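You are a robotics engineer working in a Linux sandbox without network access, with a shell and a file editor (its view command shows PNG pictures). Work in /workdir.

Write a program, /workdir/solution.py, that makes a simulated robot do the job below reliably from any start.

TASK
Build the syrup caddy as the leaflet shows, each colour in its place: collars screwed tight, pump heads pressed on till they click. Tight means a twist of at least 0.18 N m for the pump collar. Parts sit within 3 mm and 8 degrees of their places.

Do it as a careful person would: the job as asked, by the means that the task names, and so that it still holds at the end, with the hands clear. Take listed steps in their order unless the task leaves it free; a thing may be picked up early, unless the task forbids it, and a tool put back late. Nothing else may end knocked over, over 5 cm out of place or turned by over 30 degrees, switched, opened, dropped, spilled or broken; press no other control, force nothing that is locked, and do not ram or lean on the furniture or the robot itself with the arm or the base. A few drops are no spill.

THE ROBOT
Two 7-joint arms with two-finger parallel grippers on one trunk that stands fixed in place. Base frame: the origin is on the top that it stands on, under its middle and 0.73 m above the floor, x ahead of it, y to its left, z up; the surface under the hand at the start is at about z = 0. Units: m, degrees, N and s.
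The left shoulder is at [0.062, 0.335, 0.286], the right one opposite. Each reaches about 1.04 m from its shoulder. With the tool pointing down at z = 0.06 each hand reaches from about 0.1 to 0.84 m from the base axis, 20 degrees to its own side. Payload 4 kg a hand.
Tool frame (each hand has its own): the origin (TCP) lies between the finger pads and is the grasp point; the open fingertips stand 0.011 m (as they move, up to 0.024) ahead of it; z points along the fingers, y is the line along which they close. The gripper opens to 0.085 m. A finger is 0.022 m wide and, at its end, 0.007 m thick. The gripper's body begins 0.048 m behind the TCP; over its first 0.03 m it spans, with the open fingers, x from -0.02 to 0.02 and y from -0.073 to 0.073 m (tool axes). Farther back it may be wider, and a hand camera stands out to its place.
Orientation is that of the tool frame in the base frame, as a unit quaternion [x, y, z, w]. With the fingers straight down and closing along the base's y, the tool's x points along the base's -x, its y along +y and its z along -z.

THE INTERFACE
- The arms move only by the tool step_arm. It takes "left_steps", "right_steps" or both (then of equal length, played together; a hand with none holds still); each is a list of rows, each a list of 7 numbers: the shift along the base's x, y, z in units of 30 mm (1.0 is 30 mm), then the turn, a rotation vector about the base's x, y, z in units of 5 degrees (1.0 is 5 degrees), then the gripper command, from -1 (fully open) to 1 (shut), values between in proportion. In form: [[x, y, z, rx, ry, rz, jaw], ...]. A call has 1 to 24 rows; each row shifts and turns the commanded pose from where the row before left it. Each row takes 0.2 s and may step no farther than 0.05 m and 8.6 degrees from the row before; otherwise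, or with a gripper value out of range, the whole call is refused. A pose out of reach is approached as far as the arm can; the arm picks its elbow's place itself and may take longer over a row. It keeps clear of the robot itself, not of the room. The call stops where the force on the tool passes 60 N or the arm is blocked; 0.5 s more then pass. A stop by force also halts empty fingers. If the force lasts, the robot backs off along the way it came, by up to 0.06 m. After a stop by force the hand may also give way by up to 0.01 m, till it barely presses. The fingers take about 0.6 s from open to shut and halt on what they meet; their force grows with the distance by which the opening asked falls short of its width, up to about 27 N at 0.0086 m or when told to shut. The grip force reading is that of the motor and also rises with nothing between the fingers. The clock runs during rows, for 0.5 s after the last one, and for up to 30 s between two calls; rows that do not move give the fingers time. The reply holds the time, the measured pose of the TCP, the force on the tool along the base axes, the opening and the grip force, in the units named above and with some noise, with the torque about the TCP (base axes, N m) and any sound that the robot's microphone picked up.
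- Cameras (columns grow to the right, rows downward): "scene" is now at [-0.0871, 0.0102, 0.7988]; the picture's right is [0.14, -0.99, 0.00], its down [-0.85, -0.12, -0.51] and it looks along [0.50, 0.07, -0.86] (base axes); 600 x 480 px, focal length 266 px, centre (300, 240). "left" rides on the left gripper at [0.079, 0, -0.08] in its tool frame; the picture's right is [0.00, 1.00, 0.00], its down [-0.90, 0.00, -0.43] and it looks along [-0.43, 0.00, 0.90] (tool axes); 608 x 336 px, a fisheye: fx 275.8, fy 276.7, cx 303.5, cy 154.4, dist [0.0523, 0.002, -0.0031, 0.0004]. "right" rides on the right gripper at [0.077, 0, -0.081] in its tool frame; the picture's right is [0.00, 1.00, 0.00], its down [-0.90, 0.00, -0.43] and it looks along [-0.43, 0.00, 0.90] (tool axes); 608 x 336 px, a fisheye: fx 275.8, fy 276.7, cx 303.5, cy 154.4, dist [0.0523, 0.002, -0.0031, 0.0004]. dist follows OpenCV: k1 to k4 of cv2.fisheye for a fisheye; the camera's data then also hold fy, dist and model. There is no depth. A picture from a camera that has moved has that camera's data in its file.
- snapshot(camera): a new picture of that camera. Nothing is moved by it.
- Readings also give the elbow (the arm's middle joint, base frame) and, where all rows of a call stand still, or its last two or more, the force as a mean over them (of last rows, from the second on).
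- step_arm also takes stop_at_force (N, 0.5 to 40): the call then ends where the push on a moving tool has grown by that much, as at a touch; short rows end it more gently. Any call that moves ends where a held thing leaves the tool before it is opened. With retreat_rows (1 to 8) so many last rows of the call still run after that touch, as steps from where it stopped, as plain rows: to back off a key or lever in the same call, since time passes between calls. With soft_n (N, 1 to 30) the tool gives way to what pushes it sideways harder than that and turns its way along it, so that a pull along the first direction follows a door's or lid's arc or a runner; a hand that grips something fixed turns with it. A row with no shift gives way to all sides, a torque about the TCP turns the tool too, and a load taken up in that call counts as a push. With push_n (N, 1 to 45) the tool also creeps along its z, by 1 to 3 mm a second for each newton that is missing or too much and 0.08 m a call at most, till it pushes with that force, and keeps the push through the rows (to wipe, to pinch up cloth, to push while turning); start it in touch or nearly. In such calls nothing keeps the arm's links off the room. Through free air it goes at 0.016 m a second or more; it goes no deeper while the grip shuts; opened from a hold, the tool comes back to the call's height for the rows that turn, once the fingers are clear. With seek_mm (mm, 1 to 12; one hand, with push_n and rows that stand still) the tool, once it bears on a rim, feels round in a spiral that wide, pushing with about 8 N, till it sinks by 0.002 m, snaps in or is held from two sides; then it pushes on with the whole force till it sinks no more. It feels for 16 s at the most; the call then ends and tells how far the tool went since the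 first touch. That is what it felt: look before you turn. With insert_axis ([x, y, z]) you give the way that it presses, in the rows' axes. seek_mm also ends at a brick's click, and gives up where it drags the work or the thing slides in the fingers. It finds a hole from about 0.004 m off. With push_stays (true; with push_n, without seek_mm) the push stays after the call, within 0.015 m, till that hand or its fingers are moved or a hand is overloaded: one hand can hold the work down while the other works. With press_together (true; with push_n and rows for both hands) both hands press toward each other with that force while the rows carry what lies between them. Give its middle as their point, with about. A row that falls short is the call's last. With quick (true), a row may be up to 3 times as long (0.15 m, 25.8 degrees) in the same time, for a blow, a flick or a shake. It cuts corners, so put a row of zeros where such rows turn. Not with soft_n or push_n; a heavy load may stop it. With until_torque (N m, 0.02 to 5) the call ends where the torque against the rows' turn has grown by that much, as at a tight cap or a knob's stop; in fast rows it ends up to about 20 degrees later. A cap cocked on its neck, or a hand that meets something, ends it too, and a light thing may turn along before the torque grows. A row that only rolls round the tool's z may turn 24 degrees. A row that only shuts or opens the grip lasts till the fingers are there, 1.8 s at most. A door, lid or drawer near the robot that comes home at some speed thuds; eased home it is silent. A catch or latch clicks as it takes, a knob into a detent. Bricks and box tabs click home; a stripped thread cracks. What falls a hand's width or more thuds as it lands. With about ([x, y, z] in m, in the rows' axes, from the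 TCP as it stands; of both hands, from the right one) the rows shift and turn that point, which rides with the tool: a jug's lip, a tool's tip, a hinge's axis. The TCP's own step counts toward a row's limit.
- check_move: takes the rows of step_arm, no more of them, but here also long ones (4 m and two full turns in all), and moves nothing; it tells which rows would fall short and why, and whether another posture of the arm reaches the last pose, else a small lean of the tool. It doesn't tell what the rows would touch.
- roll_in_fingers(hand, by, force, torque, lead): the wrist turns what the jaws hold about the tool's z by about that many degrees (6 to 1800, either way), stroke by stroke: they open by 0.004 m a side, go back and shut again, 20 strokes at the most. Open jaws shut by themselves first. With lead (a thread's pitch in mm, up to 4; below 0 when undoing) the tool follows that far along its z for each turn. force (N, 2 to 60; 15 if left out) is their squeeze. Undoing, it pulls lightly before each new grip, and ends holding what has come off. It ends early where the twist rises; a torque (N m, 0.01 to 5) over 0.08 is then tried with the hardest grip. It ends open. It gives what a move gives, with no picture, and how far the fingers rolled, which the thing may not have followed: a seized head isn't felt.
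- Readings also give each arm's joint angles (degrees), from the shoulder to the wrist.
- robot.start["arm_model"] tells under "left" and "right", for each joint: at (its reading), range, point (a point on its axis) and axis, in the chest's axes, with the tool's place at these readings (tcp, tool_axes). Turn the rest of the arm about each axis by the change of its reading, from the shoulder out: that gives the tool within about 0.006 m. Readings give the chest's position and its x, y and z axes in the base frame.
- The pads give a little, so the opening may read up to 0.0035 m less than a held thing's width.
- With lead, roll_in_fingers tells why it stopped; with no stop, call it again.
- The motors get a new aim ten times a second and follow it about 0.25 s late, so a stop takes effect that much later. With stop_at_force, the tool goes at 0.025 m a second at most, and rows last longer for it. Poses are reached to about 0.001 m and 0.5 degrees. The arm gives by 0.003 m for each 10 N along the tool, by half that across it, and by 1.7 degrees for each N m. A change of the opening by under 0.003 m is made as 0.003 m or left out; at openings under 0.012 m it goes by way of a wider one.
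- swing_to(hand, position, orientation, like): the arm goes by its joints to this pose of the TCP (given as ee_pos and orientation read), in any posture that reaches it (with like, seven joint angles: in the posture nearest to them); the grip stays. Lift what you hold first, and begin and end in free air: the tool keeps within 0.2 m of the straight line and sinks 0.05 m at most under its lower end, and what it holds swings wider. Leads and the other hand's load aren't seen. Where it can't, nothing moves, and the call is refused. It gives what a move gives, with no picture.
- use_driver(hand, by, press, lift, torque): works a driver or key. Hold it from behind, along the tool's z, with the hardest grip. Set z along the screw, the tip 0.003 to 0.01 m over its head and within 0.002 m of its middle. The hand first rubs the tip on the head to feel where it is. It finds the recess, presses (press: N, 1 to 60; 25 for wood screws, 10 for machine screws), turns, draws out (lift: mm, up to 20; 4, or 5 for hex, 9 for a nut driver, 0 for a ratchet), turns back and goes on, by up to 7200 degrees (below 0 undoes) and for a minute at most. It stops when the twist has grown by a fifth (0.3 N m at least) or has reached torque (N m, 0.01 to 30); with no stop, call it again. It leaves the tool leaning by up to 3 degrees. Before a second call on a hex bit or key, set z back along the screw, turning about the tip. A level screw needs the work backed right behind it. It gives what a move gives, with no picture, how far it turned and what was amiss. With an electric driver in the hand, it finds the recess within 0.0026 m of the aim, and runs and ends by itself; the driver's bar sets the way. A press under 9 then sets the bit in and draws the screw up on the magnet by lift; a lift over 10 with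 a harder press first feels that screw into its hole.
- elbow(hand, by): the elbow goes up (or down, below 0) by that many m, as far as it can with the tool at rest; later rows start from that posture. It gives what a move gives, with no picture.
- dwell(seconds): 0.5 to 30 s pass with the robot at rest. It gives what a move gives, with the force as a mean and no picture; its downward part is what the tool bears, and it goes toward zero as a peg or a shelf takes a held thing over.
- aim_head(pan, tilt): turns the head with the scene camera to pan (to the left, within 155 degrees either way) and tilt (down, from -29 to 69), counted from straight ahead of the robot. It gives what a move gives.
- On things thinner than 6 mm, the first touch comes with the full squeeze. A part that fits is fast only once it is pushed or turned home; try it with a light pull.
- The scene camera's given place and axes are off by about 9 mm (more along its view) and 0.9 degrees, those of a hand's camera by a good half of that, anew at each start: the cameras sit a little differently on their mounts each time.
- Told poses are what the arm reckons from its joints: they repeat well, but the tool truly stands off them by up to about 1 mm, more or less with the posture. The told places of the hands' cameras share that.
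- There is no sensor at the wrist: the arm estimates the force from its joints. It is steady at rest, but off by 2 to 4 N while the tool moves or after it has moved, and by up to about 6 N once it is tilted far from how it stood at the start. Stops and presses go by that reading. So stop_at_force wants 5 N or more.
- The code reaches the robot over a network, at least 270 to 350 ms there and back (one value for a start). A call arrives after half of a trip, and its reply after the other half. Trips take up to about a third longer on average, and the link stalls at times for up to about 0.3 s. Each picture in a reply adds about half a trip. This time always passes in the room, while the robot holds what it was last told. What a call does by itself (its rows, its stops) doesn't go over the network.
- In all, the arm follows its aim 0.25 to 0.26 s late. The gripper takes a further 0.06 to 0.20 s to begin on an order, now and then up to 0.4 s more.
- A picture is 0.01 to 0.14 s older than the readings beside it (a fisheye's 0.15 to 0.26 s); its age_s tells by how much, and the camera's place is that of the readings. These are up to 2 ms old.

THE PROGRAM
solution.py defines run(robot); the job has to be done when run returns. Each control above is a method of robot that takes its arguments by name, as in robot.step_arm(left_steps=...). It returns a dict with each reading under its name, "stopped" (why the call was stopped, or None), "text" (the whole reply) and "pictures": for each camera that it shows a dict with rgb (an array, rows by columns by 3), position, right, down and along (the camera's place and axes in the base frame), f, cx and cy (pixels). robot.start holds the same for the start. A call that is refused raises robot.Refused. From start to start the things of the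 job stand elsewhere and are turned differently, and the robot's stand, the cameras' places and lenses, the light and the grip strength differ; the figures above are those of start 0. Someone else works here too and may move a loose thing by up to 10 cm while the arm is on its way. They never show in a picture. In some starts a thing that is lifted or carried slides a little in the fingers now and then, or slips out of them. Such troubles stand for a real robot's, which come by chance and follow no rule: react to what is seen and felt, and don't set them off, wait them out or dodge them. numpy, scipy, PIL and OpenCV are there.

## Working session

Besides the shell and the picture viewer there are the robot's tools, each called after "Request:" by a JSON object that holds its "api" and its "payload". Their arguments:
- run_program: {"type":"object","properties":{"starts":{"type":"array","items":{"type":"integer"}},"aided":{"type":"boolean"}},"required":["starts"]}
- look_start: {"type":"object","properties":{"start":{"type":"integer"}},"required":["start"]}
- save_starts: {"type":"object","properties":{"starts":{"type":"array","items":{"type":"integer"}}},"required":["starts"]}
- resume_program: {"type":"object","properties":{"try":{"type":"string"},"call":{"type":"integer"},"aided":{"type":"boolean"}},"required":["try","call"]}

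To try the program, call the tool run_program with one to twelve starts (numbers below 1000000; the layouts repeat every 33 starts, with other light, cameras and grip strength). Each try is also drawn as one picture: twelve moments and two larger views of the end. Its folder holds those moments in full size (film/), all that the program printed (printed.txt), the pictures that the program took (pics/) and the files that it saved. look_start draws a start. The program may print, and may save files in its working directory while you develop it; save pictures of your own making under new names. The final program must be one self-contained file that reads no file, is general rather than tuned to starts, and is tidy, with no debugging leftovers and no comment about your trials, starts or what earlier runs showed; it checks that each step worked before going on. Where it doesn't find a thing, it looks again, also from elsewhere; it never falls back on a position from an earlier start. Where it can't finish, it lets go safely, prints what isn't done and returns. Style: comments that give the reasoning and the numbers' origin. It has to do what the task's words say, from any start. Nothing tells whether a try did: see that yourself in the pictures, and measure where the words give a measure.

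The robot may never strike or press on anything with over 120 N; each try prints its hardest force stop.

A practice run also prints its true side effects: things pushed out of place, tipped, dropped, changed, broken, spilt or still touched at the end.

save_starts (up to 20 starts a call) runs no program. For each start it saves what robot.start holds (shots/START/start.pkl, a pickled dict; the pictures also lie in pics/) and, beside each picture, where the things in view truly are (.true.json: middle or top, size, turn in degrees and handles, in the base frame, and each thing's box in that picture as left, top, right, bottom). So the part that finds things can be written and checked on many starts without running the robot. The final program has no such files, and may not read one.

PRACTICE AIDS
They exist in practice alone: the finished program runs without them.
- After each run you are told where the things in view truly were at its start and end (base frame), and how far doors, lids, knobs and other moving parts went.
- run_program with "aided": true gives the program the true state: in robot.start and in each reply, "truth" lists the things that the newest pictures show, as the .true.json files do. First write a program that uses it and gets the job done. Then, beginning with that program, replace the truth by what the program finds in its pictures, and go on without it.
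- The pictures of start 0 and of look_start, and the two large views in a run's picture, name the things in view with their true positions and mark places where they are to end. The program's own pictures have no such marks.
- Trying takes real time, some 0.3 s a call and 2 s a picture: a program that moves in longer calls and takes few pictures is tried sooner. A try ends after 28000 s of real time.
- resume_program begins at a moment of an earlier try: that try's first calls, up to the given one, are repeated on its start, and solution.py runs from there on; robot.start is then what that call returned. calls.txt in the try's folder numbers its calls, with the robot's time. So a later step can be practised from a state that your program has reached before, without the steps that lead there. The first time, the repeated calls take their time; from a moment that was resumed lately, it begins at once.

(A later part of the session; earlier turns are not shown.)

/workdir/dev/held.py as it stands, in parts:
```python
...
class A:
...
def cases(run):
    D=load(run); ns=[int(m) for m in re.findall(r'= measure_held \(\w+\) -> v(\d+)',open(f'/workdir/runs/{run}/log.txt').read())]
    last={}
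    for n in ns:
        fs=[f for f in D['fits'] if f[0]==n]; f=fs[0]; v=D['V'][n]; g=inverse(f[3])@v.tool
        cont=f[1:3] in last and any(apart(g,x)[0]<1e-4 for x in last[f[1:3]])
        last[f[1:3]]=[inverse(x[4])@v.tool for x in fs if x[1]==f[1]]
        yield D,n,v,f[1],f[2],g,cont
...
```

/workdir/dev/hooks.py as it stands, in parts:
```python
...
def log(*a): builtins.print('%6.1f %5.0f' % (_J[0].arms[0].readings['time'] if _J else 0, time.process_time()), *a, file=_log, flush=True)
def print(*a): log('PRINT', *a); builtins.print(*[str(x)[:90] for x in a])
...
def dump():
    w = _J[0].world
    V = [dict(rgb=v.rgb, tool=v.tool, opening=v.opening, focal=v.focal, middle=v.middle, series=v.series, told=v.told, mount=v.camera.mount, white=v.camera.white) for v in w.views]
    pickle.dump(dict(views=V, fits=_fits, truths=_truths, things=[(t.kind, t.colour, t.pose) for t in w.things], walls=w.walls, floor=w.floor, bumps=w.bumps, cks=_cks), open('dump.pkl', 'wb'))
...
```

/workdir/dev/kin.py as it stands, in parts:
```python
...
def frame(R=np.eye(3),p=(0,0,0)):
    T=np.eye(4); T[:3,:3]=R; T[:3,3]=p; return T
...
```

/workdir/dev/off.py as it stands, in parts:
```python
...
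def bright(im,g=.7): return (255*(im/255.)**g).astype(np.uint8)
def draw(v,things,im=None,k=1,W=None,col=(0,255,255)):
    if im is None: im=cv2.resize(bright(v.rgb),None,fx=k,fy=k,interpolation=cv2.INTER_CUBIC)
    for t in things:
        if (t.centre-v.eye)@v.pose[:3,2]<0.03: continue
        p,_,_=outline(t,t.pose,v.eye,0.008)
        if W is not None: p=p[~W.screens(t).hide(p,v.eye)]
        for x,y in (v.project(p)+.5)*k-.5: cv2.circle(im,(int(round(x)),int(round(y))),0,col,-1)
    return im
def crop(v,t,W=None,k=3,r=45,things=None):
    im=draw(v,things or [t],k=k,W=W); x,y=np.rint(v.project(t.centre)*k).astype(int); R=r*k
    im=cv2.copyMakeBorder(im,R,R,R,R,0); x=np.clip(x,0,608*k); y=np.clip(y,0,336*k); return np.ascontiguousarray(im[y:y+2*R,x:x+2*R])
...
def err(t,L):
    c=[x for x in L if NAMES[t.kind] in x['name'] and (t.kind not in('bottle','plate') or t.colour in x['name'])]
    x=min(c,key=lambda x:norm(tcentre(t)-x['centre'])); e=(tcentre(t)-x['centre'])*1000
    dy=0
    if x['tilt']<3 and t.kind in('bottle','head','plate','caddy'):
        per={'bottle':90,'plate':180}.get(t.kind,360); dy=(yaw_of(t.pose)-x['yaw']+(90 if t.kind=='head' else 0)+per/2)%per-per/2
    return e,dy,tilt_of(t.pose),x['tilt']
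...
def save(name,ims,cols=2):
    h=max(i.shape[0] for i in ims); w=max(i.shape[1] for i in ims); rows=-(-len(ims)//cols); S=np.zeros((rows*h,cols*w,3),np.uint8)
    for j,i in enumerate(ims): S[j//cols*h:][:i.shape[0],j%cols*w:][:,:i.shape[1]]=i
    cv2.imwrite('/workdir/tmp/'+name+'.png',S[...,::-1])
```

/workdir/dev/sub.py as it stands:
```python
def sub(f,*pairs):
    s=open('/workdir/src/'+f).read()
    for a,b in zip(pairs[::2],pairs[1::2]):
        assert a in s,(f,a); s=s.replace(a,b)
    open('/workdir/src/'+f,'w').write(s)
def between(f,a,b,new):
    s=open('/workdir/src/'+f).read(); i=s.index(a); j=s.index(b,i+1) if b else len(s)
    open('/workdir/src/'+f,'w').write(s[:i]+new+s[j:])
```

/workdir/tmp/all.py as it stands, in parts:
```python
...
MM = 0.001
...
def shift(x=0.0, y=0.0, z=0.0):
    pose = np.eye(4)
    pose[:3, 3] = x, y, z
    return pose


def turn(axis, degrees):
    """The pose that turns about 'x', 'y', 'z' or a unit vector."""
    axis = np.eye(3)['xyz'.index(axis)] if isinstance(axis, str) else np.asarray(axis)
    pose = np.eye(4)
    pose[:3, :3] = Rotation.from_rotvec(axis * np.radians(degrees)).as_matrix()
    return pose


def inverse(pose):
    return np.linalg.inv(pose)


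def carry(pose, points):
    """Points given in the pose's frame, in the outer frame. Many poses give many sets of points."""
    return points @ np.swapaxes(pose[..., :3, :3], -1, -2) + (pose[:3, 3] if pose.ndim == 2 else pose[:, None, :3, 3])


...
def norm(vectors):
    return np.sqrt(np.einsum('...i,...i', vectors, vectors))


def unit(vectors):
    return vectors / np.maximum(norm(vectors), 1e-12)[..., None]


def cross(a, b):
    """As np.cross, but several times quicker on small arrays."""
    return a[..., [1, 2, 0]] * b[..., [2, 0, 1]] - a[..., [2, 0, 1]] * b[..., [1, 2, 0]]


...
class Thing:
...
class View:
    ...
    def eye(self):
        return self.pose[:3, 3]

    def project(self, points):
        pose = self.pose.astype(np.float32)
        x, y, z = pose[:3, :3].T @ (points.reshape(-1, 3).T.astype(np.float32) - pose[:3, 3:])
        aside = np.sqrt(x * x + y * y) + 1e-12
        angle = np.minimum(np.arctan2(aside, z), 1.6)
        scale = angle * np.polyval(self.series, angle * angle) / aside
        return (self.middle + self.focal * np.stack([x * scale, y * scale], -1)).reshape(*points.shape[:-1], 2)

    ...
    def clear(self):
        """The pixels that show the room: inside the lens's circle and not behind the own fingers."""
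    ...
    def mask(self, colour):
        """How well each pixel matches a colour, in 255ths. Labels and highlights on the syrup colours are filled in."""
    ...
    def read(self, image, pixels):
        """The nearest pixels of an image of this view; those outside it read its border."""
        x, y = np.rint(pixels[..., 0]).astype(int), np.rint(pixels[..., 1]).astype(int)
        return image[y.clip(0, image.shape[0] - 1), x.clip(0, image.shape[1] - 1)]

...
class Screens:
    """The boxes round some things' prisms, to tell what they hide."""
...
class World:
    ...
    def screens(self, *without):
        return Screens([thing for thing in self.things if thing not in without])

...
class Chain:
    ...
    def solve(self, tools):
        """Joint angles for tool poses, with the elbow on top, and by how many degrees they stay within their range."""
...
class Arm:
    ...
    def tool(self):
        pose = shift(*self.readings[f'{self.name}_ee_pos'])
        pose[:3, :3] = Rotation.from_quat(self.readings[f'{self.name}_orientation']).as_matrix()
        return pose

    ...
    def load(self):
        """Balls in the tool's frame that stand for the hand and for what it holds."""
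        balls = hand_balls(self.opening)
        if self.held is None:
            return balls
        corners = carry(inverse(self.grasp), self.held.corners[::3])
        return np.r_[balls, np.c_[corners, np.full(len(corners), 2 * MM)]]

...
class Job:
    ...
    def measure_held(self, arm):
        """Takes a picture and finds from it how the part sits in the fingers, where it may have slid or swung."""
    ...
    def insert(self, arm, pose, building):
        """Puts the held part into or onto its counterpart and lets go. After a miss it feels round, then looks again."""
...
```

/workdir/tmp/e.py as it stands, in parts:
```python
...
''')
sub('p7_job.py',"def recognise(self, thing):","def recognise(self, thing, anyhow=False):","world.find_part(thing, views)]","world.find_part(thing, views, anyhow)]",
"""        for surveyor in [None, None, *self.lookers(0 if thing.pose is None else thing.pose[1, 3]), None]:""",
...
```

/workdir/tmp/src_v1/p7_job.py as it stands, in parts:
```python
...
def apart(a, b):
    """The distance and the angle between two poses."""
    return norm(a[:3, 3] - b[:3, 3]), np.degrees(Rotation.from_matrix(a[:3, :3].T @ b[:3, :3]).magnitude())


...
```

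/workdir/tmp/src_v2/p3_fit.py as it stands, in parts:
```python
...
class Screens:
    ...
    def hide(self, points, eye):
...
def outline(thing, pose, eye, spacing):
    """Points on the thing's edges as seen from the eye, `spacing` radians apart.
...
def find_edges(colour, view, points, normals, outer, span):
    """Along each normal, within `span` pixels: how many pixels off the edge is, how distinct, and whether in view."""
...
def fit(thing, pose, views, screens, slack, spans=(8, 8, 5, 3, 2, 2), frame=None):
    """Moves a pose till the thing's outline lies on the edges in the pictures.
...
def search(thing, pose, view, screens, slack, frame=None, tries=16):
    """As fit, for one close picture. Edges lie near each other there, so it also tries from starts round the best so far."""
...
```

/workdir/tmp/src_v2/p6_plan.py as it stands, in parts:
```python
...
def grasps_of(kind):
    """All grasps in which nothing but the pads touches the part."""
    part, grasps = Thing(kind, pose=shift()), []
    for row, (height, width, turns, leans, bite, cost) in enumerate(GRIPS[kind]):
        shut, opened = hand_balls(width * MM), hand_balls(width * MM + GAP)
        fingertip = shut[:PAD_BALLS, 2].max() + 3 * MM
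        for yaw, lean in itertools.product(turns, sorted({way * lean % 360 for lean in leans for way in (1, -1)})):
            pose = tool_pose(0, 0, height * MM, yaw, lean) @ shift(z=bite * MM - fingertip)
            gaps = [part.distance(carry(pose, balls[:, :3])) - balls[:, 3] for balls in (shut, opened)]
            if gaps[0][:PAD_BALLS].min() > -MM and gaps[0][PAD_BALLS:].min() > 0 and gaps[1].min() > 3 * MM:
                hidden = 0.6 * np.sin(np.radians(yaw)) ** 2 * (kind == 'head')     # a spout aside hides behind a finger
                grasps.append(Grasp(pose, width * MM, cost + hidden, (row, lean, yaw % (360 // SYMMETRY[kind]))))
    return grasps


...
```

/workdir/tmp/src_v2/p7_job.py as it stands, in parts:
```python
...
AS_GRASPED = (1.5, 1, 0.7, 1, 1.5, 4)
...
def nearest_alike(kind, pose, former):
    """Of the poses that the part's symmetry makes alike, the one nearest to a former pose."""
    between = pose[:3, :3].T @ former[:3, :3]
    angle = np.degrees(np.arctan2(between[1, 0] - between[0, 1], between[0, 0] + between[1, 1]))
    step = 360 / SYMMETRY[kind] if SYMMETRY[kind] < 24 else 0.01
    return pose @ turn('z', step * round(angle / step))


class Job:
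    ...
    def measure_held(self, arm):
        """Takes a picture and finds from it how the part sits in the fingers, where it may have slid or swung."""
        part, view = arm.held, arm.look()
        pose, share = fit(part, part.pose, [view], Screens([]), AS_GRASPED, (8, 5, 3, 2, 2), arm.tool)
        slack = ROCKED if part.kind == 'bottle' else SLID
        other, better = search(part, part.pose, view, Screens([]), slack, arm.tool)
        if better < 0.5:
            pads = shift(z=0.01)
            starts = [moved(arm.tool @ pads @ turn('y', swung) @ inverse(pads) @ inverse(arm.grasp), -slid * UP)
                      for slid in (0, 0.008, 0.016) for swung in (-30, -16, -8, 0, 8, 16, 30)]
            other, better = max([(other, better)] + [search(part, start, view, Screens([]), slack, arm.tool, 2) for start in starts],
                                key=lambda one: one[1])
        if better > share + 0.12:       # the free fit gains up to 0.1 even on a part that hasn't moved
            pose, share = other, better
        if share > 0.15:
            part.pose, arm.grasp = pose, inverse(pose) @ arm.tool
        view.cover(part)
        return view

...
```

```bash
cd /workdir; export OMP_NUM_THREADS=1; cat > dev/held2.py <<'E'
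"""dump both fits of each logged in-hand picture, starting from the first grasp: held2.py out run..."""
from held import *
rec=[]
of,os_=M.fit,M.search
def fit2(*a,**k):
    r=of(*a,**k)
    if sys._getframe(1).f_code.co_name=='measure_held': rec.append(r)
    return r
def s2(*a,**k):
    r=os_(*a,**k); rec.append(r); return r
M.fit,M.search=fit2,s2
rows=[]
for run in sys.argv[2:]:
    prev=None
    for D,n,v,kind,col,g,cont in cases(run):
        a=A(); a.v=v; a.tool=v.tool; a.grasp=prev if cont and prev is not None else g; a.held=Thing(kind,col,a.tool@inverse(a.grasp)); p0=a.held.pose
        rec.clear(); Job.measure_held(None,a); prev=a.grasp
        b=max(rec[1:] or rec,key=lambda r:r[1])
        try: es=[err(Thing(kind,col,p),D['truths'][n]) for p in (p0,rec[0][0],b[0],a.held.pose)]
        except Exception: continue
        rows.append((run[:3]+run[9:],n,cont,kind,col,rec[0][1],b[1],[(e[0]@v.tool[:3,:3],e[2],e[3]) for e in es],a.held.pose is b[0]))
pickle.dump(rows,open(sys.argv[1],'wb'))
E
cat > dev/H <<'E'
cd /workdir/dev; export OMP_NUM_THREADS=1
python3 held2.py ../tmp/h1.pkl $(cd ../runs; ls -d 013_start2 013_start14 013_start16 014_start0 014_start1 014_start4) &
python3 held2.py ../tmp/h2.pkl $(cd ../runs; for n in 5 6 8 11 12 24 30; do echo 014_start$n; done); wait
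python3 - $1 <<'F'
import pickle,numpy as np,sys
R=pickle.load(open('../tmp/h1.pkl','rb'))+pickle.load(open('../tmp/h2.pkl','rb'))
for k in ('bottle','pump','collar','head','plate'):
    r=[x for x in R if x[3]==k]
    print(k,len(r),'switched',sum(x[8] for x in r),'share %.2f %.2f'%(np.median([x[5] for x in r]),np.median([x[6] for x in r])),*['| %s e%.1f/%.1f t%.1f/%.1f'%(w,*np.percentile([np.linalg.norm(x[7][i][0]) for x in r],(50,95)),*np.percentile([abs(x[7][i][1]-x[7][i][2]) for x in r],(50,95))) for i,w in enumerate(('before','tight','free','chosen'))])
if len(sys.argv)>1:
  for x in sorted(R,key=lambda x:x[3]):
    e=x[7][3]
    if x[8] or np.linalg.norm(e[0])>5 or abs(e[1]-e[2])>4.5: print(x[0],'v%d%s'%(x[1],'+'*x[2]),x[3],x[4][0],'SW'*x[8],' | '.join('%.2f e%.1f t%.0f/%d'%(s,np.linalg.norm(e[0]),e[1],e[2]) for s,e in zip(x[5:7],x[7][1:3])))
F
E
sh dev/H; python3 - <<'E'
import sys; sys.path.insert(0,'/workdir/dev')
from sub import *
between('p3_fit.py',"def fit(thing","def search(",'''def fit(thing, pose, views, screens, slack, spans=(8, 8, 5, 3, 2, 2), frame=None):
    """Moves a pose till the thing's outline lies on the edges in the pictures.

    `slack` holds how far it is likely to be off: three shifts in mm and three turns in degrees, along the
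    axes of `frame` (the base's if left out). Returns the pose and the share of the outline that was found.
    Blur and shade move a whole outline in or out by up to a pixel. One picture would take that for depth,
    so there the outline's growth is a seventh unknown.
    """
    axes = np.eye(3) if frame is None else frame[:3, :3]
    scale = np.r_[np.multiply(slack[:3], MM), np.radians(slack[3:])]
    blur = 1.0 if len(views) == 1 else 0.0
    pose, so_far, share = pose.copy(), np.zeros(7), 0.0
    for span in spans:
        centre, rows, unseen = carry(pose, thing.middle), [], 0
        for view in views:
            spacing = np.clip(thing.reach / norm(centre - view.eye) / 14, 0.006, 0.02) * (2 if span > 3 else 1)
            points, normals, outer = outline(thing, pose, view.eye, spacing)
            pixel = norm(points - view.eye)[:, None] / view.focal[0]
            grown = points + so_far[6] * blur * outer[:, None] * pixel * normals
            offsets, distinct, seen = find_edges(thing.colour, view, grown, normals, outer, span)
            seen &= ~screens.hide(points, view.eye) & (outer | (span <= 5) | (thing.kind == 'caddy'))
            slope = np.c_[normals @ axes, cross(points - centre, normals) @ axes] * scale / pixel
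            rows.append(np.c_[slope, blur * outer, offsets, distinct][seen])
            unseen += np.sum(~seen)
        rows = np.concatenate(rows or [np.zeros((0, 9))])
        if len(rows) < 8:
            return pose, 0.0
        slopes, offsets, distinct = rows[:, :7], rows[:, 7], rows[:, 8]
        step = np.zeros(7)
        for noise in (span, span / 2, span / 4):
            # Neighbouring points err alike, so each counts as a fifth of a measurement.
            weights = distinct / (1 + ((offsets - slopes @ step) / noise) ** 2) ** 2 / noise ** 2 / 5
            step = np.linalg.solve((slopes.T * weights) @ slopes + np.eye(7), (slopes.T * weights) @ offsets - so_far)
        so_far += step
        found = distinct / (1 + (offsets - slopes @ step) ** 2)
        share = found.sum() / (len(rows) + 0.15 * unseen)
        if thing.kind == 'caddy':
            # Its long edges still match after a push along them, so the short ones have to match too.
            short = (unit(slopes[:, :3] / scale[:3]) @ pose[:3, 0]) ** 2
            share = min(share, found @ short / short.sum())
        move, spin = (step[:6] * scale).reshape(2, 3) @ axes.T
        pose = shift(*centre + move) @ turn(unit(spin), np.degrees(norm(spin))) @ shift(*-centre) @ pose
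    return pose, share


''')
E
sh dev/H
```

```text
bottle 92 switched 8 share 0.64 0.68 | before e1.9/3.9 t0.5/1.3 | tight e2.1/3.7 t0.4/0.9 | free e2.0/3.4 t0.4/2.3 | chosen e2.0/3.6 t0.4/0.9
pump 85 switched 8 share 0.57 0.65 | before e1.3/4.2 t0.3/3.3 | tight e1.4/4.3 t0.4/2.9 | free e3.6/6.4 t1.2/4.8 | chosen e1.5/5.1 t0.4/3.6
collar 73 switched 20 share 0.68 0.76 | before e1.8/4.6 t0.5/3.3 | tight e2.2/4.6 t0.6/2.2 | free e3.1/4.7 t0.7/1.5 | chosen e2.8/4.7 t0.6/1.2
head 84 switched 30 share 0.63 0.74 | before e2.1/4.7 t0.5/6.4 | tight e2.2/4.7 t0.6/6.3 | free e2.6/4.6 t0.8/6.0 | chosen e2.7/4.6 t0.7/7.3
plate 90 switched 19 share 0.71 0.80 | before e2.0/4.1 t0.4/6.5 | tight e2.3/4.2 t0.5/6.2 | free e3.2/6.1 t1.0/4.8 | chosen e2.4/4.5 t0.6/5.2
bottle 92 switched 9 share 0.65 0.69 | before e1.9/4.0 t0.5/1.3 | tight e2.2/3.7 t0.4/1.1 | free e2.2/3.4 t0.4/1.5 | chosen e2.1/3.6 t0.5/1.4
pump 85 switched 8 share 0.58 0.66 | before e1.3/3.2 t0.4/1.7 | tight e1.3/2.7 t0.4/1.8 | free e3.9/6.4 t1.1/3.3 | chosen e1.4/5.1 t0.4/2.5
collar 73 switched 8 share 0.71 0.77 | before e1.6/3.6 t0.5/4.0 | tight e1.9/3.5 t0.5/3.4 | free e4.1/6.0 t0.7/1.7 | chosen e2.1/4.1 t0.5/1.1
head 84 switched 21 share 0.66 0.74 | before e1.9/4.2 t0.5/2.9 | tight e2.1/4.5 t0.5/2.8 | free e2.9/5.7 t0.7/7.7 | chosen e2.1/4.6 t0.6/2.2
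plate 90 switched 13 share 0.73 0.79 | before e1.7/4.3 t0.3/9.5 | tight e2.0/4.4 t0.6/9.5 | free e2.8/5.1 t0.9/6.4 | chosen e2.1/5.2 t0.6/7.9
```

```bash
cd /workdir; export OMP_NUM_THREADS=1; cp tmp/src_v2/p3_fit.py src/p3_fit.py; python3 - <<'E'
import sys; sys.path.insert(0,'/workdir/dev')
from sub import *
sub('p7_job.py',"""        if better > share + 0.12:       # the free fit gains up to 0.1 even on a part that hasn't moved
            pose, share = other, better
""","""        # Even on a part that hasn't moved the free fit gains up to 0.3, by drifting up to 5 mm along the line of sight.
        distance, angle = apart(nearest_alike(part.kind, other, pose), pose)
        if better > max(share + 0.2, 0.45 if share > 0.15 else 0) and (share < 0.3 or distance > 7 * MM or angle > 9):
            pose, share = other, better
""")
E
sh dev/H v
```

```text
bottle 92 switched 0 share 0.64 0.68 | before e1.9/3.9 t0.5/1.1 | tight e2.1/3.7 t0.4/0.9 | free e2.0/3.4 t0.4/1.6 | chosen e2.1/3.7 t0.4/0.9
pump 85 switched 1 share 0.57 0.65 | before e1.3/2.7 t0.3/1.3 | tight e1.4/2.6 t0.4/1.3 | free e3.7/6.4 t1.2/4.7 | chosen e1.4/2.6 t0.4/1.3
collar 73 switched 2 share 0.65 0.75 | before e1.6/3.2 t0.5/4.9 | tight e2.1/3.6 t0.6/4.1 | free e3.0/4.7 t0.7/1.6 | chosen e2.1/3.4 t0.6/3.3
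head 84 switched 6 share 0.61 0.74 | before e1.9/4.1 t0.5/3.0 | tight e2.0/4.0 t0.5/3.0 | free e2.8/4.3 t0.7/6.0 | chosen e2.0/3.8 t0.6/3.0
plate 90 switched 2 share 0.70 0.80 | before e1.6/3.8 t0.3/6.5 | tight e2.0/4.0 t0.6/5.9 | free e3.1/5.9 t1.0/4.8 | chosen e2.0/3.9 t0.6/5.1
01411 v38 bottle l  0.44 e6.3 t45/44 | 0.74 e3.4 t44/44
01411 v39+ bottle l  0.50 e6.0 t1/1 | 0.64 e2.7 t1/1
01314 v73 collar b  0.43 e2.5 t14/19 | 0.67 e3.4 t20/19
01316 v64 collar b  0.43 e2.0 t5/0 | 0.68 e4.2 t1/0
01316 v65+ collar b  0.50 e1.9 t6/1 | 0.75 e4.2 t3/1
01412 v58+ collar b SW 0.13 e8.2 t1/1 | 0.81 e2.5 t1/1
01430 v52+ collar b SW 0.44 e4.4 t0/12 | 0.85 e4.3 t11/12
01316 v88 head m SW 0.28 e2.8 t0/0 | 0.60 e1.9 t1/0
0141 v88 head g SW 0.43 e1.8 t0/1 | 0.67 e1.8 t8/1
0141 v89+ head g  0.58 e2.3 t0/9 | 0.69 e4.8 t9/9
0144 v91 head l SW 0.16 e5.7 t64/68 | 0.69 e2.8 t66/68
0148 v97 head g SW 0.38 e3.6 t0/0 | 0.77 e2.7 t2/0
01412 v71 head g SW 0.18 e5.1 t1/0 | 0.64 e3.9 t7/0
01412 v72+ head g  0.54 e3.6 t0/8 | 0.62 e3.1 t1/8
01430 v74 head g SW 0.36 e2.9 t0/4 | 0.74 e2.7 t3/4
01314 v109 plate m  0.56 e1.5 t5/0 | 0.90 e2.7 t1/0
0132 v117 plate m SW 0.32 e2.9 t1/16 | 0.85 e1.9 t12/16
0146 v119 plate m  0.45 e2.4 t0/16 | 0.78 e3.6 t4/16
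01412 v112 plate m SW 0.55 e5.2 t1/17 | 0.80 e1.3 t12/17
01412 v113+ plate m  0.69 e2.7 t11/16 | 0.75 e3.6 t12/16
01412 v114+ plate m  0.74 e3.3 t10/15 | 0.81 e4.0 t9/15
01412 v115+ plate m  0.69 e3.6 t11/18 | 0.76 e4.0 t16/18
01412 v116+ plate m  0.76 e3.6 t11/16 | 0.82 e3.2 t14/16
01412 v117+ plate m  0.79 e4.1 t11/18 | 0.83 e3.8 t16/18
01314 v55+ pump w SW 0.22 e13.5 t0/18 | 0.68 e5.0 t21/18
```

```bash
cd /workdir; export OMP_NUM_THREADS=1; cat > tmp/a.py <<'E'
import sys; sys.path.insert(0,'/workdir/dev')
from held import *
ims=[]
for run,ns in (('014_start1',(88,100)),('014_start12',(71,)),('014_start8',(97,))):
    for D,n,v,kind,col,g,cont in cases(run):
        if n in ns:
            fs=[f for f in D['fits'] if f[0]==n]
            for p in (fs[0][3],fs[0][4],fs[1][4]):
                t=Thing(kind,col,p); ims.append(crop(v,t,k=2,r=85)); e=err(t,D['truths'][n]); print(n,(e[0]@v.tool[:3,:3]).round(1),'dyaw %.1f t %.1f'%(e[1],e[2]))
save('a',ims,3)
E
python3 tmp/a.py
```

```text
88 [ 0.5  1.5 -0.9] dyaw 8.1 t 0.1
88 [ 0.6  1.6 -0.8] dyaw 8.0 t 0.4
88 [-1.5  1.  -0.5] dyaw 2.0 t 7.8
100 [-0.5  0.2 -1.3] dyaw -1.9 t 0.2
100 [-0.1  0.6 -1.2] dyaw -2.1 t 0.1
100 [-2.9  1.6  2.5] dyaw -0.2 t 1.0
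71 [4.  2.7 1.7] dyaw 15.0 t 0.5
71 [4.  2.8 1.7] dyaw 14.8 t 0.6
71 [ 1.8  2.8 -2. ] dyaw 8.0 t 7.4
97 [ 3.5  1.7 -1.2] dyaw 9.8 t 0.2
97 [ 2.6  2.1 -1.2] dyaw 10.0 t 0.2
97 [-1.7  0.8  1.9] dyaw -0.3 t 1.6
```

View /workdir/tmp/a.png

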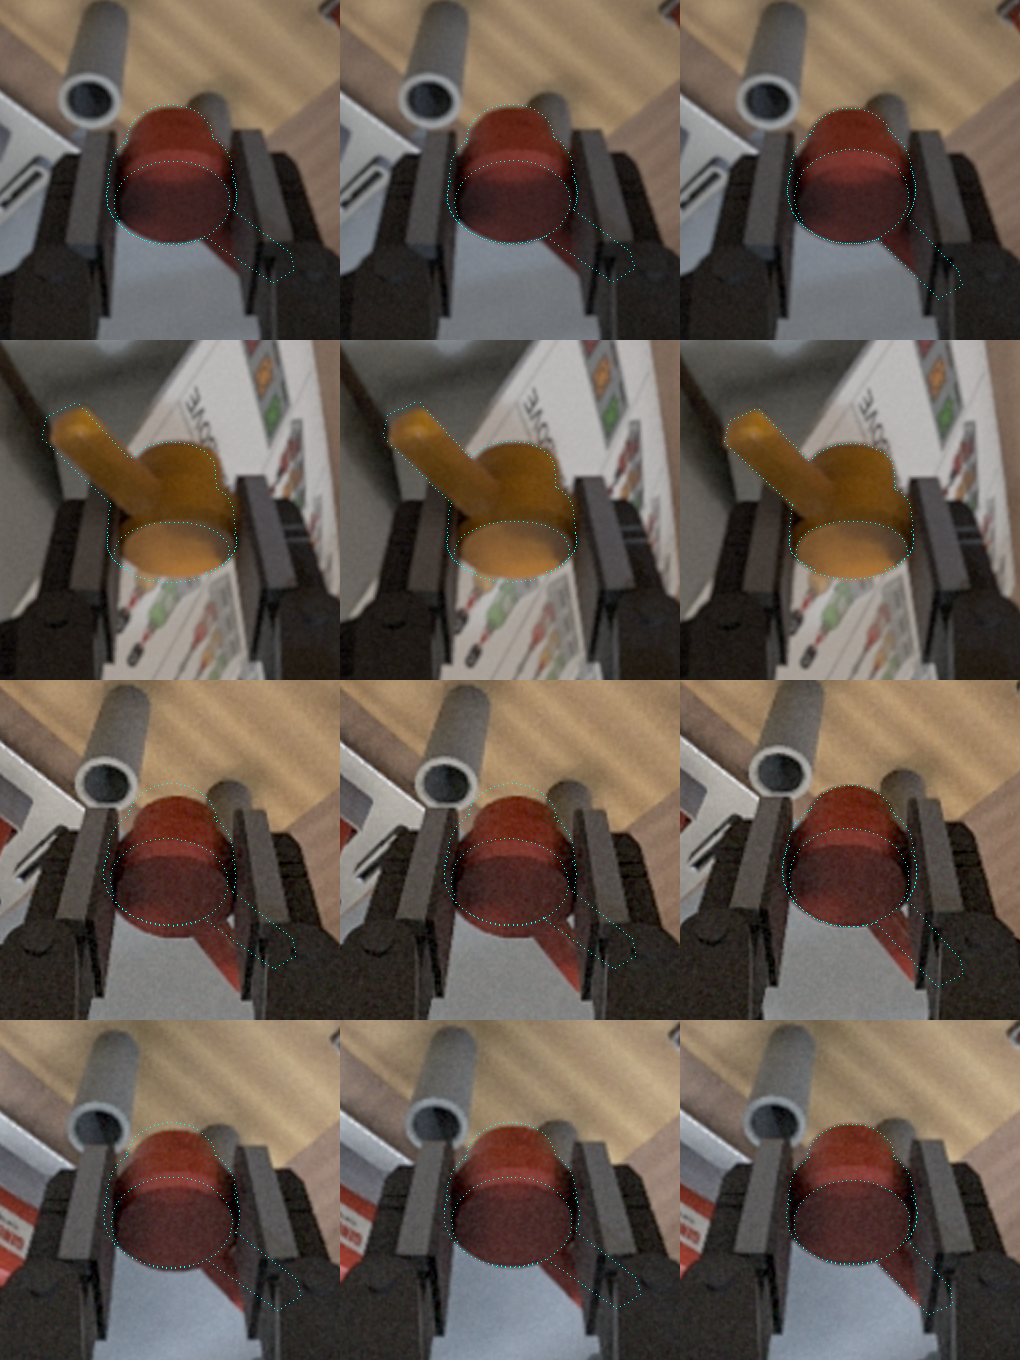

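```bash
cd /workdir; export OMP_NUM_THREADS=1; python3 - <<'E'
import sys; sys.path.insert(0,'/workdir/dev')
from sub import *
sub('p7_job.py',"""        pose, share = fit(part, part.pose, [view], Screens([]), AS_GRASPED, (8, 5, 3, 2, 2), arm.tool)
""","""        spun = (0, -8, 8, -16, 16) if part.kind == 'head' else (0,)      # a finger may have pushed the spout aside
        pose, share = max((fit(part, part.pose @ turn('z', by), [view], Screens([]), AS_GRASPED, (8, 5, 3, 2, 2), arm.tool) for by in spun),
                          key=lambda one: one[1])
""")
sub('p6_plan.py',"""                hidden = 0.6 * np.sin(np.radians(yaw)) ** 2 * (kind == 'head')     # a spout aside hides behind a finger
""","""                # A spout that points aside hides behind a finger, and from 45 degrees on the finger brushes it.
                aside = np.sin(np.radians(yaw)) ** 2 * (kind == 'head')
""","cost + hidden,","cost + 0.6 * aside + 1.5 * (aside > 0.4 and height > 13),")
E
cat > tmp/a.py <<'E'
import sys; sys.path.insert(0,'/workdir/dev')
from off import *
import re
for run in sys.argv[1:]:
    D=pickle.load(open(f'/workdir/runs/{run}/dump.pkl','rb')); L=open(f'/workdir/runs/{run}/log.txt').read()
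    n=int(run.split('start')[1]); 
    known=[]; out=[]
    first={}
    for i,T in enumerate(D['truths']):
        tool=D['views'][i]['tool']
        for x in T or []:
            c=np.array(x['centre'])
            if not any(k[0]==x['name'] and norm(k[1]-c)<0.008 for k in known):
                known.append((x['name'],c))
                if i>=1 and norm(c-tool[:3,3])>0.11 and sum(k[0]==x['name'] for k in known)>(3 if x['name'] in('pump head','syrup pump') or 'collar' in x['name'] else 1): out.append('v%d %s %s'%(i,x['name'],(c*1000).astype(int)))
    print(run,'; '.join(out)[:400])
E
python3 tmp/a.py $(cd runs; ls -d 013_start* 014_start*); sh dev/H | grep head
```

```text
013_start0 v35 mango pump bottle [332 310 597]; v65 mango pump bottle [316 309 613]; v79 mango pump bottle [307 310 633]; v86 syrup pump [340 -25  92]; v91 syrup pump [367 149  92]
013_start14 v41 mango pump bottle [380 -22  90]; v56 syrup pump [390 -14  92]; v111 mango name plate [231  82   2]
013_start16 v37 syrup pump [404 -89  92]; v77 pump head [ 566 -360   12]
013_start2 v37 syrup pump [ 396 -139   92]; v47 syrup pump [395 -50  92]
013_start20 v31 syrup caddy [387  59  23]; v31 ginger pump bottle [406 -29  66]
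013_start3 v35 mango pump bottle [334 310 600]; v65 mango pump bottle [322 309 609]; v87 caddy leaflet [605 -23 133]; v95 mango pump bottle [306 302 627]; v138 syrup pump [466 -20  11]
014_start0 v204 syrup pump [366 149  92]; v209 syrup pump [353  61  92]
014_start1 v55 syrup pump [395  38  92]
014_start11 v57 syrup pump [343 127  92]; v62 syrup pump [339  39  92]
014_start12 v42 syrup pump [408  76  92]; v47 syrup pump [411 -11  92]; v118 mango name plate [242  80   2]; v160 mango name plate [174  50  18]
014_start24 v45 syrup pump [347  38  92]; v50 syrup pump [347 -50  92]
014_start30 v42 syrup pump [373  56  92]
014_start4 v42 syrup pump [362  40  92]; v47 syrup pump [368 -46  92]
014_start5 
014_start6 v56 syrup pump [388   5  92]
014_start8 v42 syrup pump [439 142  11]
head 84 switched 3 share 0.73 0.73 | before e1.8/4.1 t0.4/2.5 | tight e2.8/4.5 t0.7/6.8 | free e2.7/4.5 t0.7/6.0 | chosen e1.8/3.0 t0.5/2.3
```

```bash
cd /workdir; grep -nE "PRINT|to_pick|to_go_on|> (hand_over|find|survey)|recognise \(white|measure_held.*|= check \(white|feel_in" runs/014_start8/log.txt | awk -F: '$2+0>290 && $2+0<720' | sed -E 's/^[0-9]+: *([0-9]+)\.[0-9] +[0-9]+ /\1 /' | cut -c1-175; echo; grep -E "v7[5-9]|v80|PRINT" runs/013_start16/log.txt | cut -c1-170 | head -20
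```

```text
305 = measure_held (left) -> v35 [264.2 -150.0 174.0|t0.2 y-4.2] ERR[ 0.  -0.8 -0. ] true t0 y-90.0 inhand [-0.4 -0.7 127.7|t179.8 y-90.1]
305 = to_go_on (left) -> (build [338.8 -30.3 22.8|t0.2 y31.5]) 
311 = measure_held (left) -> v36 [338.3 -31.1 133.6|t0.5 y31.6] ERR[ 0.2 -1.5  0.6] true t0 y-55.0 inhand [-0.5 0.3 127.7|t179.8 y-90.2]
329 = check (white pump v37) -> None [339.7 -29.3 22.6|t0.2 y31.6] ERR[-0.5 -1.1 -0.4] true t0 y-45.0
329 = to_pick (white pump) -> (left G(0, 0, 0) build [333.3 146.3 22.0|t0.2 y16.8]) 
350 = measure_held (left) -> v40 [435.5 -150.6 187.2|t0.3 y-0.9] ERR[ 0.5 -1.9  0.2] true t0 y-90.0 inhand [-1.1 0.0 128.3|t179.6 y-75.2]
350 = to_go_on (left) -> (build [333.3 146.3 22.0|t0.2 y91.8]) 
359 = measure_held (left) -> v41 [298.2 136.0 141.1|t19.9 y91.0] ERR[-11.3  -3.2   5. ] true t0 y2.0 inhand [-37.7 0.4 119.3|t159.7 y-74.4]
385 = feel_in (8) -> left joints allow a turn about the tool's z of: [320.0, -60.0] | the left tool went since the first touch: [0.0071, 0.0033, -0.0257] | stopped in row 2 (l
388 PRINT Trying again: the white pump doesn't seem to sit right.
388 > find (white pump)
406 = recognise (white pump) -> 0.4252 [555.8 103.1 3.4|t83.7 y-17.3] ERR[ 51.4 -18.5  -0.1] true t83 y74.0
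422 = recognise (white pump) -> 0.8125 [373.4 163.4 4.1|t83.8 y161.0] ERR[-0.8 -0.9  0.6] true t83 y74.0
422 = to_pick (white pump) -> (right G(1, 75, 0) build [332.7 144.9 22.0|t0.2 y-73.4]) 
461 = measure_held (right) -> v51 [373.6 166.6 192.9|t84.3 y160.3] ERR[-0.5  1.2  1.8] true t83 y74.0 inhand [112.8 1.5 48.9|t104.6 y46.8]
461 = to_go_on (right) -> (build [332.7 144.9 22.0|t0.2 y-73.4]) 
482 = measure_held (right) -> v52 [327.6 157.5 133.3|t5.8 y-73.7] ERR[-1.9  4.6 -1. ] true t1 y-136.0 inhand [109.9 -0.7 61.4|t110.5 y37.9]
482 PRINT Trying again: the caddy isn't where it was.
482 > find (metal caddy)
513 = to_go_on (right) -> (build [334.4 146.4 22.9|t0.1 y-73.3]) 
528 = measure_held (right) -> v56 [334.8 146.3 133.9|t0.3 y-73.5] ERR[-2.5  4.3 -1.1] true t5 y-136.0 inhand [109.9 -0.8 61.5|t110.5 y37.8]
528 PRINT Trying again: the caddy isn't where it was.
532 = measure_held (right) -> v57 [334.5 145.6 187.9|t0.3 y-73.2] ERR[-1.8  3.7 -1.1] true t5 y-135.0 inhand [110.4 -0.4 61.7|t110.5 y38.0]
532 = to_go_on (right) -> (stage [435.7 -152.2 9.3|t0.2 y-106.3]) 
544 = measure_held (right) -> v58 [435.3 -151.7 120.2|t0.3 y-106.2] ERR[-0.6  3.7  0.2] true t4 y-167.0 inhand [110.1 -0.3 61.6|t110.3 y38.1]
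570 = feel_in (8) -> right joints allow a turn about the tool's z of: [160.0, -330.0] | the right tool went since the first touch: [0.0005, 0.0, -0.0011] 
573 = measure_held (right) -> v59 [434.7 -152.7 120.5|t0.8 y-106.8] ERR[-0.4  3.6  0.5] true t4 y-162.0 inhand [109.8 0.5 61.5|t110.3 y38.8]
591 > find (metal caddy)
608 = to_pick (white pump) -> (right G(0, 0, 0) build [333.7 145.7 23.5|t0.3 y-88.4]) 
633 = measure_held (right) -> v66 [435.9 -153.4 190.0|t0.7 y-106.5] ERR[0.6 0.3 1. ] true t1 y-161.0 inhand [-0.6 0.2 128.4|t179.7 y120.0]
633 = to_go_on (right) -> (build [333.7 145.7 23.5|t0.3 y-103.4]) 
640 = measure_held (right) -> v67 [334.5 145.3 133.7|t0.4 y-103.4] ERR[ 0.2  0.5 -0.3] true t1 y-157.0 inhand [-0.5 0.4 128.3|t179.5 y119.9]
657 = check (white pump v68) -> None [333.7 147.7 23.0|t0.4 y-103.5] ERR[1. 0. 0.] true t0 y-157.0
657 = to_pick (white pump) -> (right G(0, 0, 0) build [336.0 58.5 23.7|t0.3 y16.4]) 
677 = measure_held (right) -> v71 [349.4 -150.8 189.9|t0.4 y0.1] ERR[ 0.1 -0.1  0.9] true t0 y-91.0 inhand [0.2 -0.1 128.7|t179.8 y15.1]
677 = to_go_on (right) -> (build [336.0 58.5 23.7|t0.3 y16.4]) 
684 = measure_held (right) -> v72 [337.3 58.1 134.4|t0.4 y16.6] ERR[-0.1  0.2  0.4] true t0 y-75.0 inhand [0.6 -0.3 128.7|t179.5 y15.0]
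702 = check (white pump v73) -> None [337.0 61.2 23.4|t0.6 y16.5] ERR[0.8 0.4 0.4] true t0 y-75.0
702 = to_pick (black collar) -> (left G(1, 0, 0) build [338.5 -28.6 106.9|t0.3 y16.8]) 

 976.8    68     fit lime head v76 [551.5 -370.1 1.5|t12.6 y47.2] -> [551.4 -369.9 1.5|t11.8 y50.9] share 0.59
 976.8    69     fit lime head v76 [551.3 -370.2 3.5|t12.4 y51.3] -> [550.5 -370.3 3.5|t12.4 y51.7] share 0.60
 976.8    69 = confirm (lime head v76) -> True [550.5 -370.3 3.5|t12.4 y51.7] ERR[-0.7 -0.1  3.4] true t0 y142.0
 991.6    70 PRINT Trying again: the fingers didn't close on the lime head as they should.
1279.6    85 PRINT The caddy is built.
```

```bash
cd /workdir; grep -E "PRINT" runs/014_start30/log.txt | cut -c1-100 | uniq -f3 -c | head; W=185 dev/L 014_start30 963 1110 ' sw | st ' | head -36; W=185 dev/L 014_start1 1150 1290 ' sw |search' | cut -c1-185 | tail -32
```

```text
      1  963.7    79 PRINT Trying again: no way was found to get the lime head to its place.
      9 1197.8   107 PRINT Trying again: the mango head doesn't keep still for a grasp.
      9 3202.3   337 PRINT Trying again: no way was found to get the lime head to its place.
      1 3383.9   392 PRINT Stopped: the lime head couldn't be built in. Not done: lime head, lime plate, man
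963 292 st r {1} [337.0 -118.4 247.8|t179.4 y139.6] F [-1.5, -0.5, -1.2] w 0.0 
963 fit metal caddy v77 [339.4 -27.9 -0.7|t0.2 y-102.1] -> [339.5 -28.6 -0.7|t0.2 y-102.2] share 0.69
963 fit black collar v77 [336.3 -117.7 105.5|t0.2 y-102.2] -> [336.5 -118.2 105.6|t0.2 y-102.2] share 0.36
963 fit white stem v77 [336.8 -118.5 22.5|t0.2 y-102.2] -> [336.6 -118.3 22.5|t0.2 y-102.2] share 0.14
963 = measure_seat (ginger head v77) -> [336.4 -118.2 150.5|t0.2 y167.8] caddy [339.5 -28.6 -0.7|t0.2 y-102.2] ERR[-0.5 -1.5 -1.2] true t0 y-102.0
963 fit ginger head v77 [337.5 -119.6 151.0|t0.3 y169.4] -> [336.6 -118.3 150.8|t0.2 y169.1] share 0.62
963 = check (ginger head v77) -> None [336.6 -118.3 150.8|t0.2 y169.1] ERR[-1.2 -1.8  0.3] true t0 y-102.0
963 CK 10 call 293
963 > build_in (lime head)
963 ! to_pick (lime head) no way was found to get the lime head to its place
963 ! build_in (lime head) no way was found to get the lime head to its place
963 PRINT Trying again: no way was found to get the lime head to its place.
963 CK 11 call 293
963 > build_in (mango head)
963 > find (lime head)
963 > look_at ([ 0.4947 -0.2936  0.014 ])
967 294 sw r [430.7 -182.6 224.4|t150.0 y119.8] F [-3.2, 0.5, -1.6] w 0.0 
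974 296 sw r [516.7 -419.2 224.6|t150.0 y-79.9] F [0.4, -0.7, 1.7] w 0.0 
979 298 sw r [374.2 -337.3 225.4|t149.8 y-159.9] F [0.2, -1.0, -0.8] w 0.0 
979 = recognise (lime head) -> 0.7232 [484.5 -298.3 11.6|t76.7 y-57.0] ERR[-0.9 -0.3  0.9] true t76 y76.0
979 = to_pick (mango head) -> (left G(1, 20, 15) build [354.7 -31.5 150.4|t0.2 y167.8]) 
985 300 st l {1} [350.1 309.6 660.2|t145.2 y-0.1] F [-0.1, -0.9, -0.7] w 0.042 
991 301 sw r [350.1 -309.9 660.1|t145.1 y0.1] F [-1.0, -1.2, -2.2] w 0.0 
996 302 sw l [443.9 -81.7 297.2|t172.1 y18.8] F [-2.3, 0.8, 0.7] w 0.042 
999 303 sw l [175.1 -389.1 224.0|t160.0 y44.5] F [-1.3, -1.2, 1.5] w 0.042 
999 > find (mango head)
999 > look_at ([ 0.1586 -0.4061  0.0128])
1005 305 sw l [444.7 -80.4 298.4|t171.8 y18.9] F [-0.7, -0.4, -0.6] w 0.042 
1008 306 sw l [349.9 310.1 659.4|t145.0 y-0.1] F [0.7, 2.4, -0.2] w 0.042 
1013 307 sw r [130.6 -454.1 225.6|t165.1 y-120.2] F [-1.1, -0.8, -0.2] w 0.0 
1017 309 sw r [258.1 -488.9 225.0|t149.9 y-39.9] F [-0.5, -1.1, 1.3] w 0.0 
1020 311 sw r [125.3 -479.9 225.4|t151.6 y-97.3] F [1.0, -1.7, 0.5] w 0.0 
1023 312 sw r [37.5 -450.3 225.1|t150.1 y-160.0] F [-0.2, -0.8, -0.9] w 0.0 
1023 = recognise (mango head) -> 0.6887 [159.1 -405.1 0.8|t0.1 y-152.0] ERR[-0.4 -1.2  0.3] true t0 y-62.0
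1023 = to_pick (mango head) -> (left G(1, 20, 15) build [354.7 -31.5 150.4|t0.2 y167.8]) 
1027 314 st l {1} [350.0 309.9 659.6|t145.0 y-0.1] F [0.3, 2.2, -0.2] w 0.042 
1225 fit white stem v101 [395.9 -49.5 21.8|t0.2 y-90.1] -> [395.7 -49.3 21.8|t0.2 y-90.1] share 0.79
1225 = measure_seat (mango head v101) -> [395.5 -48.9 149.8|t0.2 y179.9] caddy [379.7 -49.8 -1.3|t0.2 y-90.1] ERR[-0.4  0.3 -1.8] true t0 y-90.0
1229 390 st r {5, sf: 12} [390.2 -46.6 198.9|t164.4 y147.5] F [3.0, -1.1, 1.3] w 0.0276 
1231 391 st r {8, sf: 6} [390.9 -46.2 192.5|t164.3 y147.5] F [1.7, -2.3, 2.0] w 0.0276 stopped in row 6 (right hand): the force on the tool changed by as much as was asked; the commande
1232 392 st r {5, sf: 6} [390.6 -46.4 192.5|t164.1 y147.4] F [1.8, -2.0, 1.5] w 0.0276 stopped in row 3 (right hand): the force on the tool changed by as much as was asked; the commande
1232 = lower (right [395.5 -48.9 149.8|t0.2 y179.9] 0.01 6) -> None high 8.9
1250 393 st r {2, 'push_n': 20, 'seek_mm': 4, 'insert_axis': [0, 0, -1]} [391.1 -45.8 192.4|t164.2 y145.9] F [1.2, -0.6, 8.0] w 0.0276 
1250 = feel_in (20) -> right joints allow a turn about the tool's z of: [340.0, -130.0] | the right tool went since the first touch: [0.0, 0.0002, -0.0001] 
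1252 394 st r {7, sf: 12} [389.5 -46.8 225.2|t164.0 y148.5] F [1.3, -0.1, 1.5] w 0.0276 
1253 395 st r {1, sf: 12} [391.3 -46.9 227.7|t164.6 y147.4] F [2.0, 0.0, 0.8] w 0.0276 
1253 fit mango head v102 [396.0 -49.4 193.9|t0.1 y180.0] -> [395.6 -49.7 193.8|t0.1 y179.7] share 0.72
1253 = measure_held (right) -> v102 [395.6 -49.7 193.8|t0.1 y179.7] ERR[ 2.6 -1.6 -2.7] true t1 y-91.0 inhand [4.0 0.4 34.0|t164.6 y-33.4]
1253 fit metal caddy v102 [379.7 -49.8 -1.3|t0.2 y-90.1] -> [379.6 -50.1 -1.3|t0.2 y-90.0] share 0.66
1253 fit black collar v102 [395.2 -49.9 104.8|t0.2 y-90.0] -> [395.5 -49.8 104.8|t0.2 y-90.0] share 0.52
1253 fit white stem v102 [395.9 -50.0 21.8|t0.2 y-90.0] -> [395.7 -49.9 21.8|t0.2 y-90.1] share 0.77
1253 = measure_seat (mango head v102) -> [395.3 -49.4 149.8|t0.2 y180.0] caddy [379.6 -50.1 -1.3|t0.2 y-90.0] ERR[-0.5 -0.1 -1.8] true t0 y-90.0
1257 397 st r {5, sf: 12} [390.4 -45.5 199.7|t164.1 y147.5] F [1.1, 0.4, 1.8] w 0.0276 
1258 398 st r {1, sf: 12} [390.9 -47.4 199.7|t164.5 y148.0] F [1.1, -0.7, 2.0] w 0.0276 
1260 399 st r {8, sf: 6} [391.0 -46.4 192.2|t164.5 y147.5] F [2.4, -1.0, 2.3] w 0.0276 stopped in row 6 (right hand): the force on the tool changed by as much as was asked; the commande
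1261 400 st r {5, sf: 6} [391.5 -46.0 192.2|t164.5 y147.5] F [2.7, -1.5, 1.9] w 0.0276 stopped in row 3 (right hand): the force on the tool changed by as much as was asked; the commande
1261 = lower (right [395.3 -49.4 149.8|t0.2 y180.0] 0.01 6) -> None high 8.5
1279 401 st r {2, 'push_n': 20, 'seek_mm': 4, 'insert_axis': [0, 0, -1]} [391.5 -46.5 192.0|t164.1 y148.6] F [1.2, -1.4, 9.4] w 0.0276 
1279 = feel_in (20) -> right joints allow a turn about the tool's z of: [340.0, -130.0] | the right tool went since the first touch: [0.0, -0.0007, -0.0001] 
1279 ! insert (right [393.8 -50.2 149.8|t0.2 y179.8] True) the mango head doesn't go in
1279 ! build_in (mango head) the mango head doesn't go in
1279 PRINT Trying again: the mango head doesn't go in.
1279 > get_rid (right)
1280 402 st r {2} [390.9 -48.4 230.0|t164.0 y147.7] F [1.7, -1.1, 1.1] w 0.0276 
1280 fit mango head v103 [395.6 -51.3 196.2|t0.6 y-179.9] -> [395.7 -51.1 196.1|t0.8 y179.7] share 0.71
1280 = measure_held (right) -> v103 [395.7 -51.1 196.1|t0.8 y179.7] ERR[ 1.5 -1.  -2.6] true t1 y-91.0 inhand [4.1 0.6 34.1|t164.7 y-33.0]
1280 = to_go_on (right) -> (stage [250.0 0.0 0.0|t0.0 y180.0]) 
1280 > set_down (right [250.0 0.0 0.0|t0.0 y180.0])
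```

```bash
cd /workdir; export OMP_NUM_THREADS=1; grep -hE "= check \(.* plate" runs/01[34]_start*/log.txt | sed -E 's/.*(ERR.*true t[0-9]+).*/\1/' | awk '{print $NF}' | sort | uniq -c;  grep -E "= check \(mango plate|= measure_held.*v1(18|20) " runs/014_start6/log.txt runs/013_start2/log.txt | cut -c1-200; cat > tmp/a.py <<'E'
import sys; sys.path.insert(0,'/workdir/dev')
from off import *
D=load('014_start30'); t=Thing('head','mango',shift(.1591,-.4051,.0008)@turn('z',-152))
v=D['V'][81]; ims=[bright(v.rgb),draw(v,[t],cv2.cvtColor(v.mask('mango'),cv2.COLOR_GRAY2RGB))]
x,y=v.project(t.centre).astype(int); print(v.rgb[y,x]/v.camera.white, v.camera.white)
D=load('014_start12'); ims+=[bright(D['V'][n].rgb) for n in (110,111)]
save('a',ims,2)
E
python3 tmp/a.py
```

```text
     30 t0
      1 t5
runs/014_start6/log.txt:1453.1   133 = measure_held (right) -> v120 [333.4 11.6 42.0|t0.3 y-98.1] ERR[-0.5 -0.4  1. ] true t9 y83.0 inhand [10.0 -0.6 36.4|t147.2 y-88.4]
runs/014_start6/log.txt:1467.4   133 = check (mango plate v121) -> None [334.7 12.0 14.0|t0.4 y-97.5] ERR[ 2.6 -0.1  1. ] true t0 y82.0
runs/013_start2/log.txt:1372.9    92 = measure_held (right) -> v118 [340.6 -51.4 42.9|t0.2 y-90.5] ERR[-0.5 -0.4  1.9] true t6 y91.0 inhand [15.0 0.5 34.1|t145.2 y-89.1]
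runs/013_start2/log.txt:1380.6    92 = check (mango plate v119) -> None [342.3 -51.2 14.4|t0.5 y-91.3] ERR[ 2.4 -2.1  1.4] true t5 y90.0
[0.99378884 0.6855346  0.50318474] [161. 159. 157.]
```

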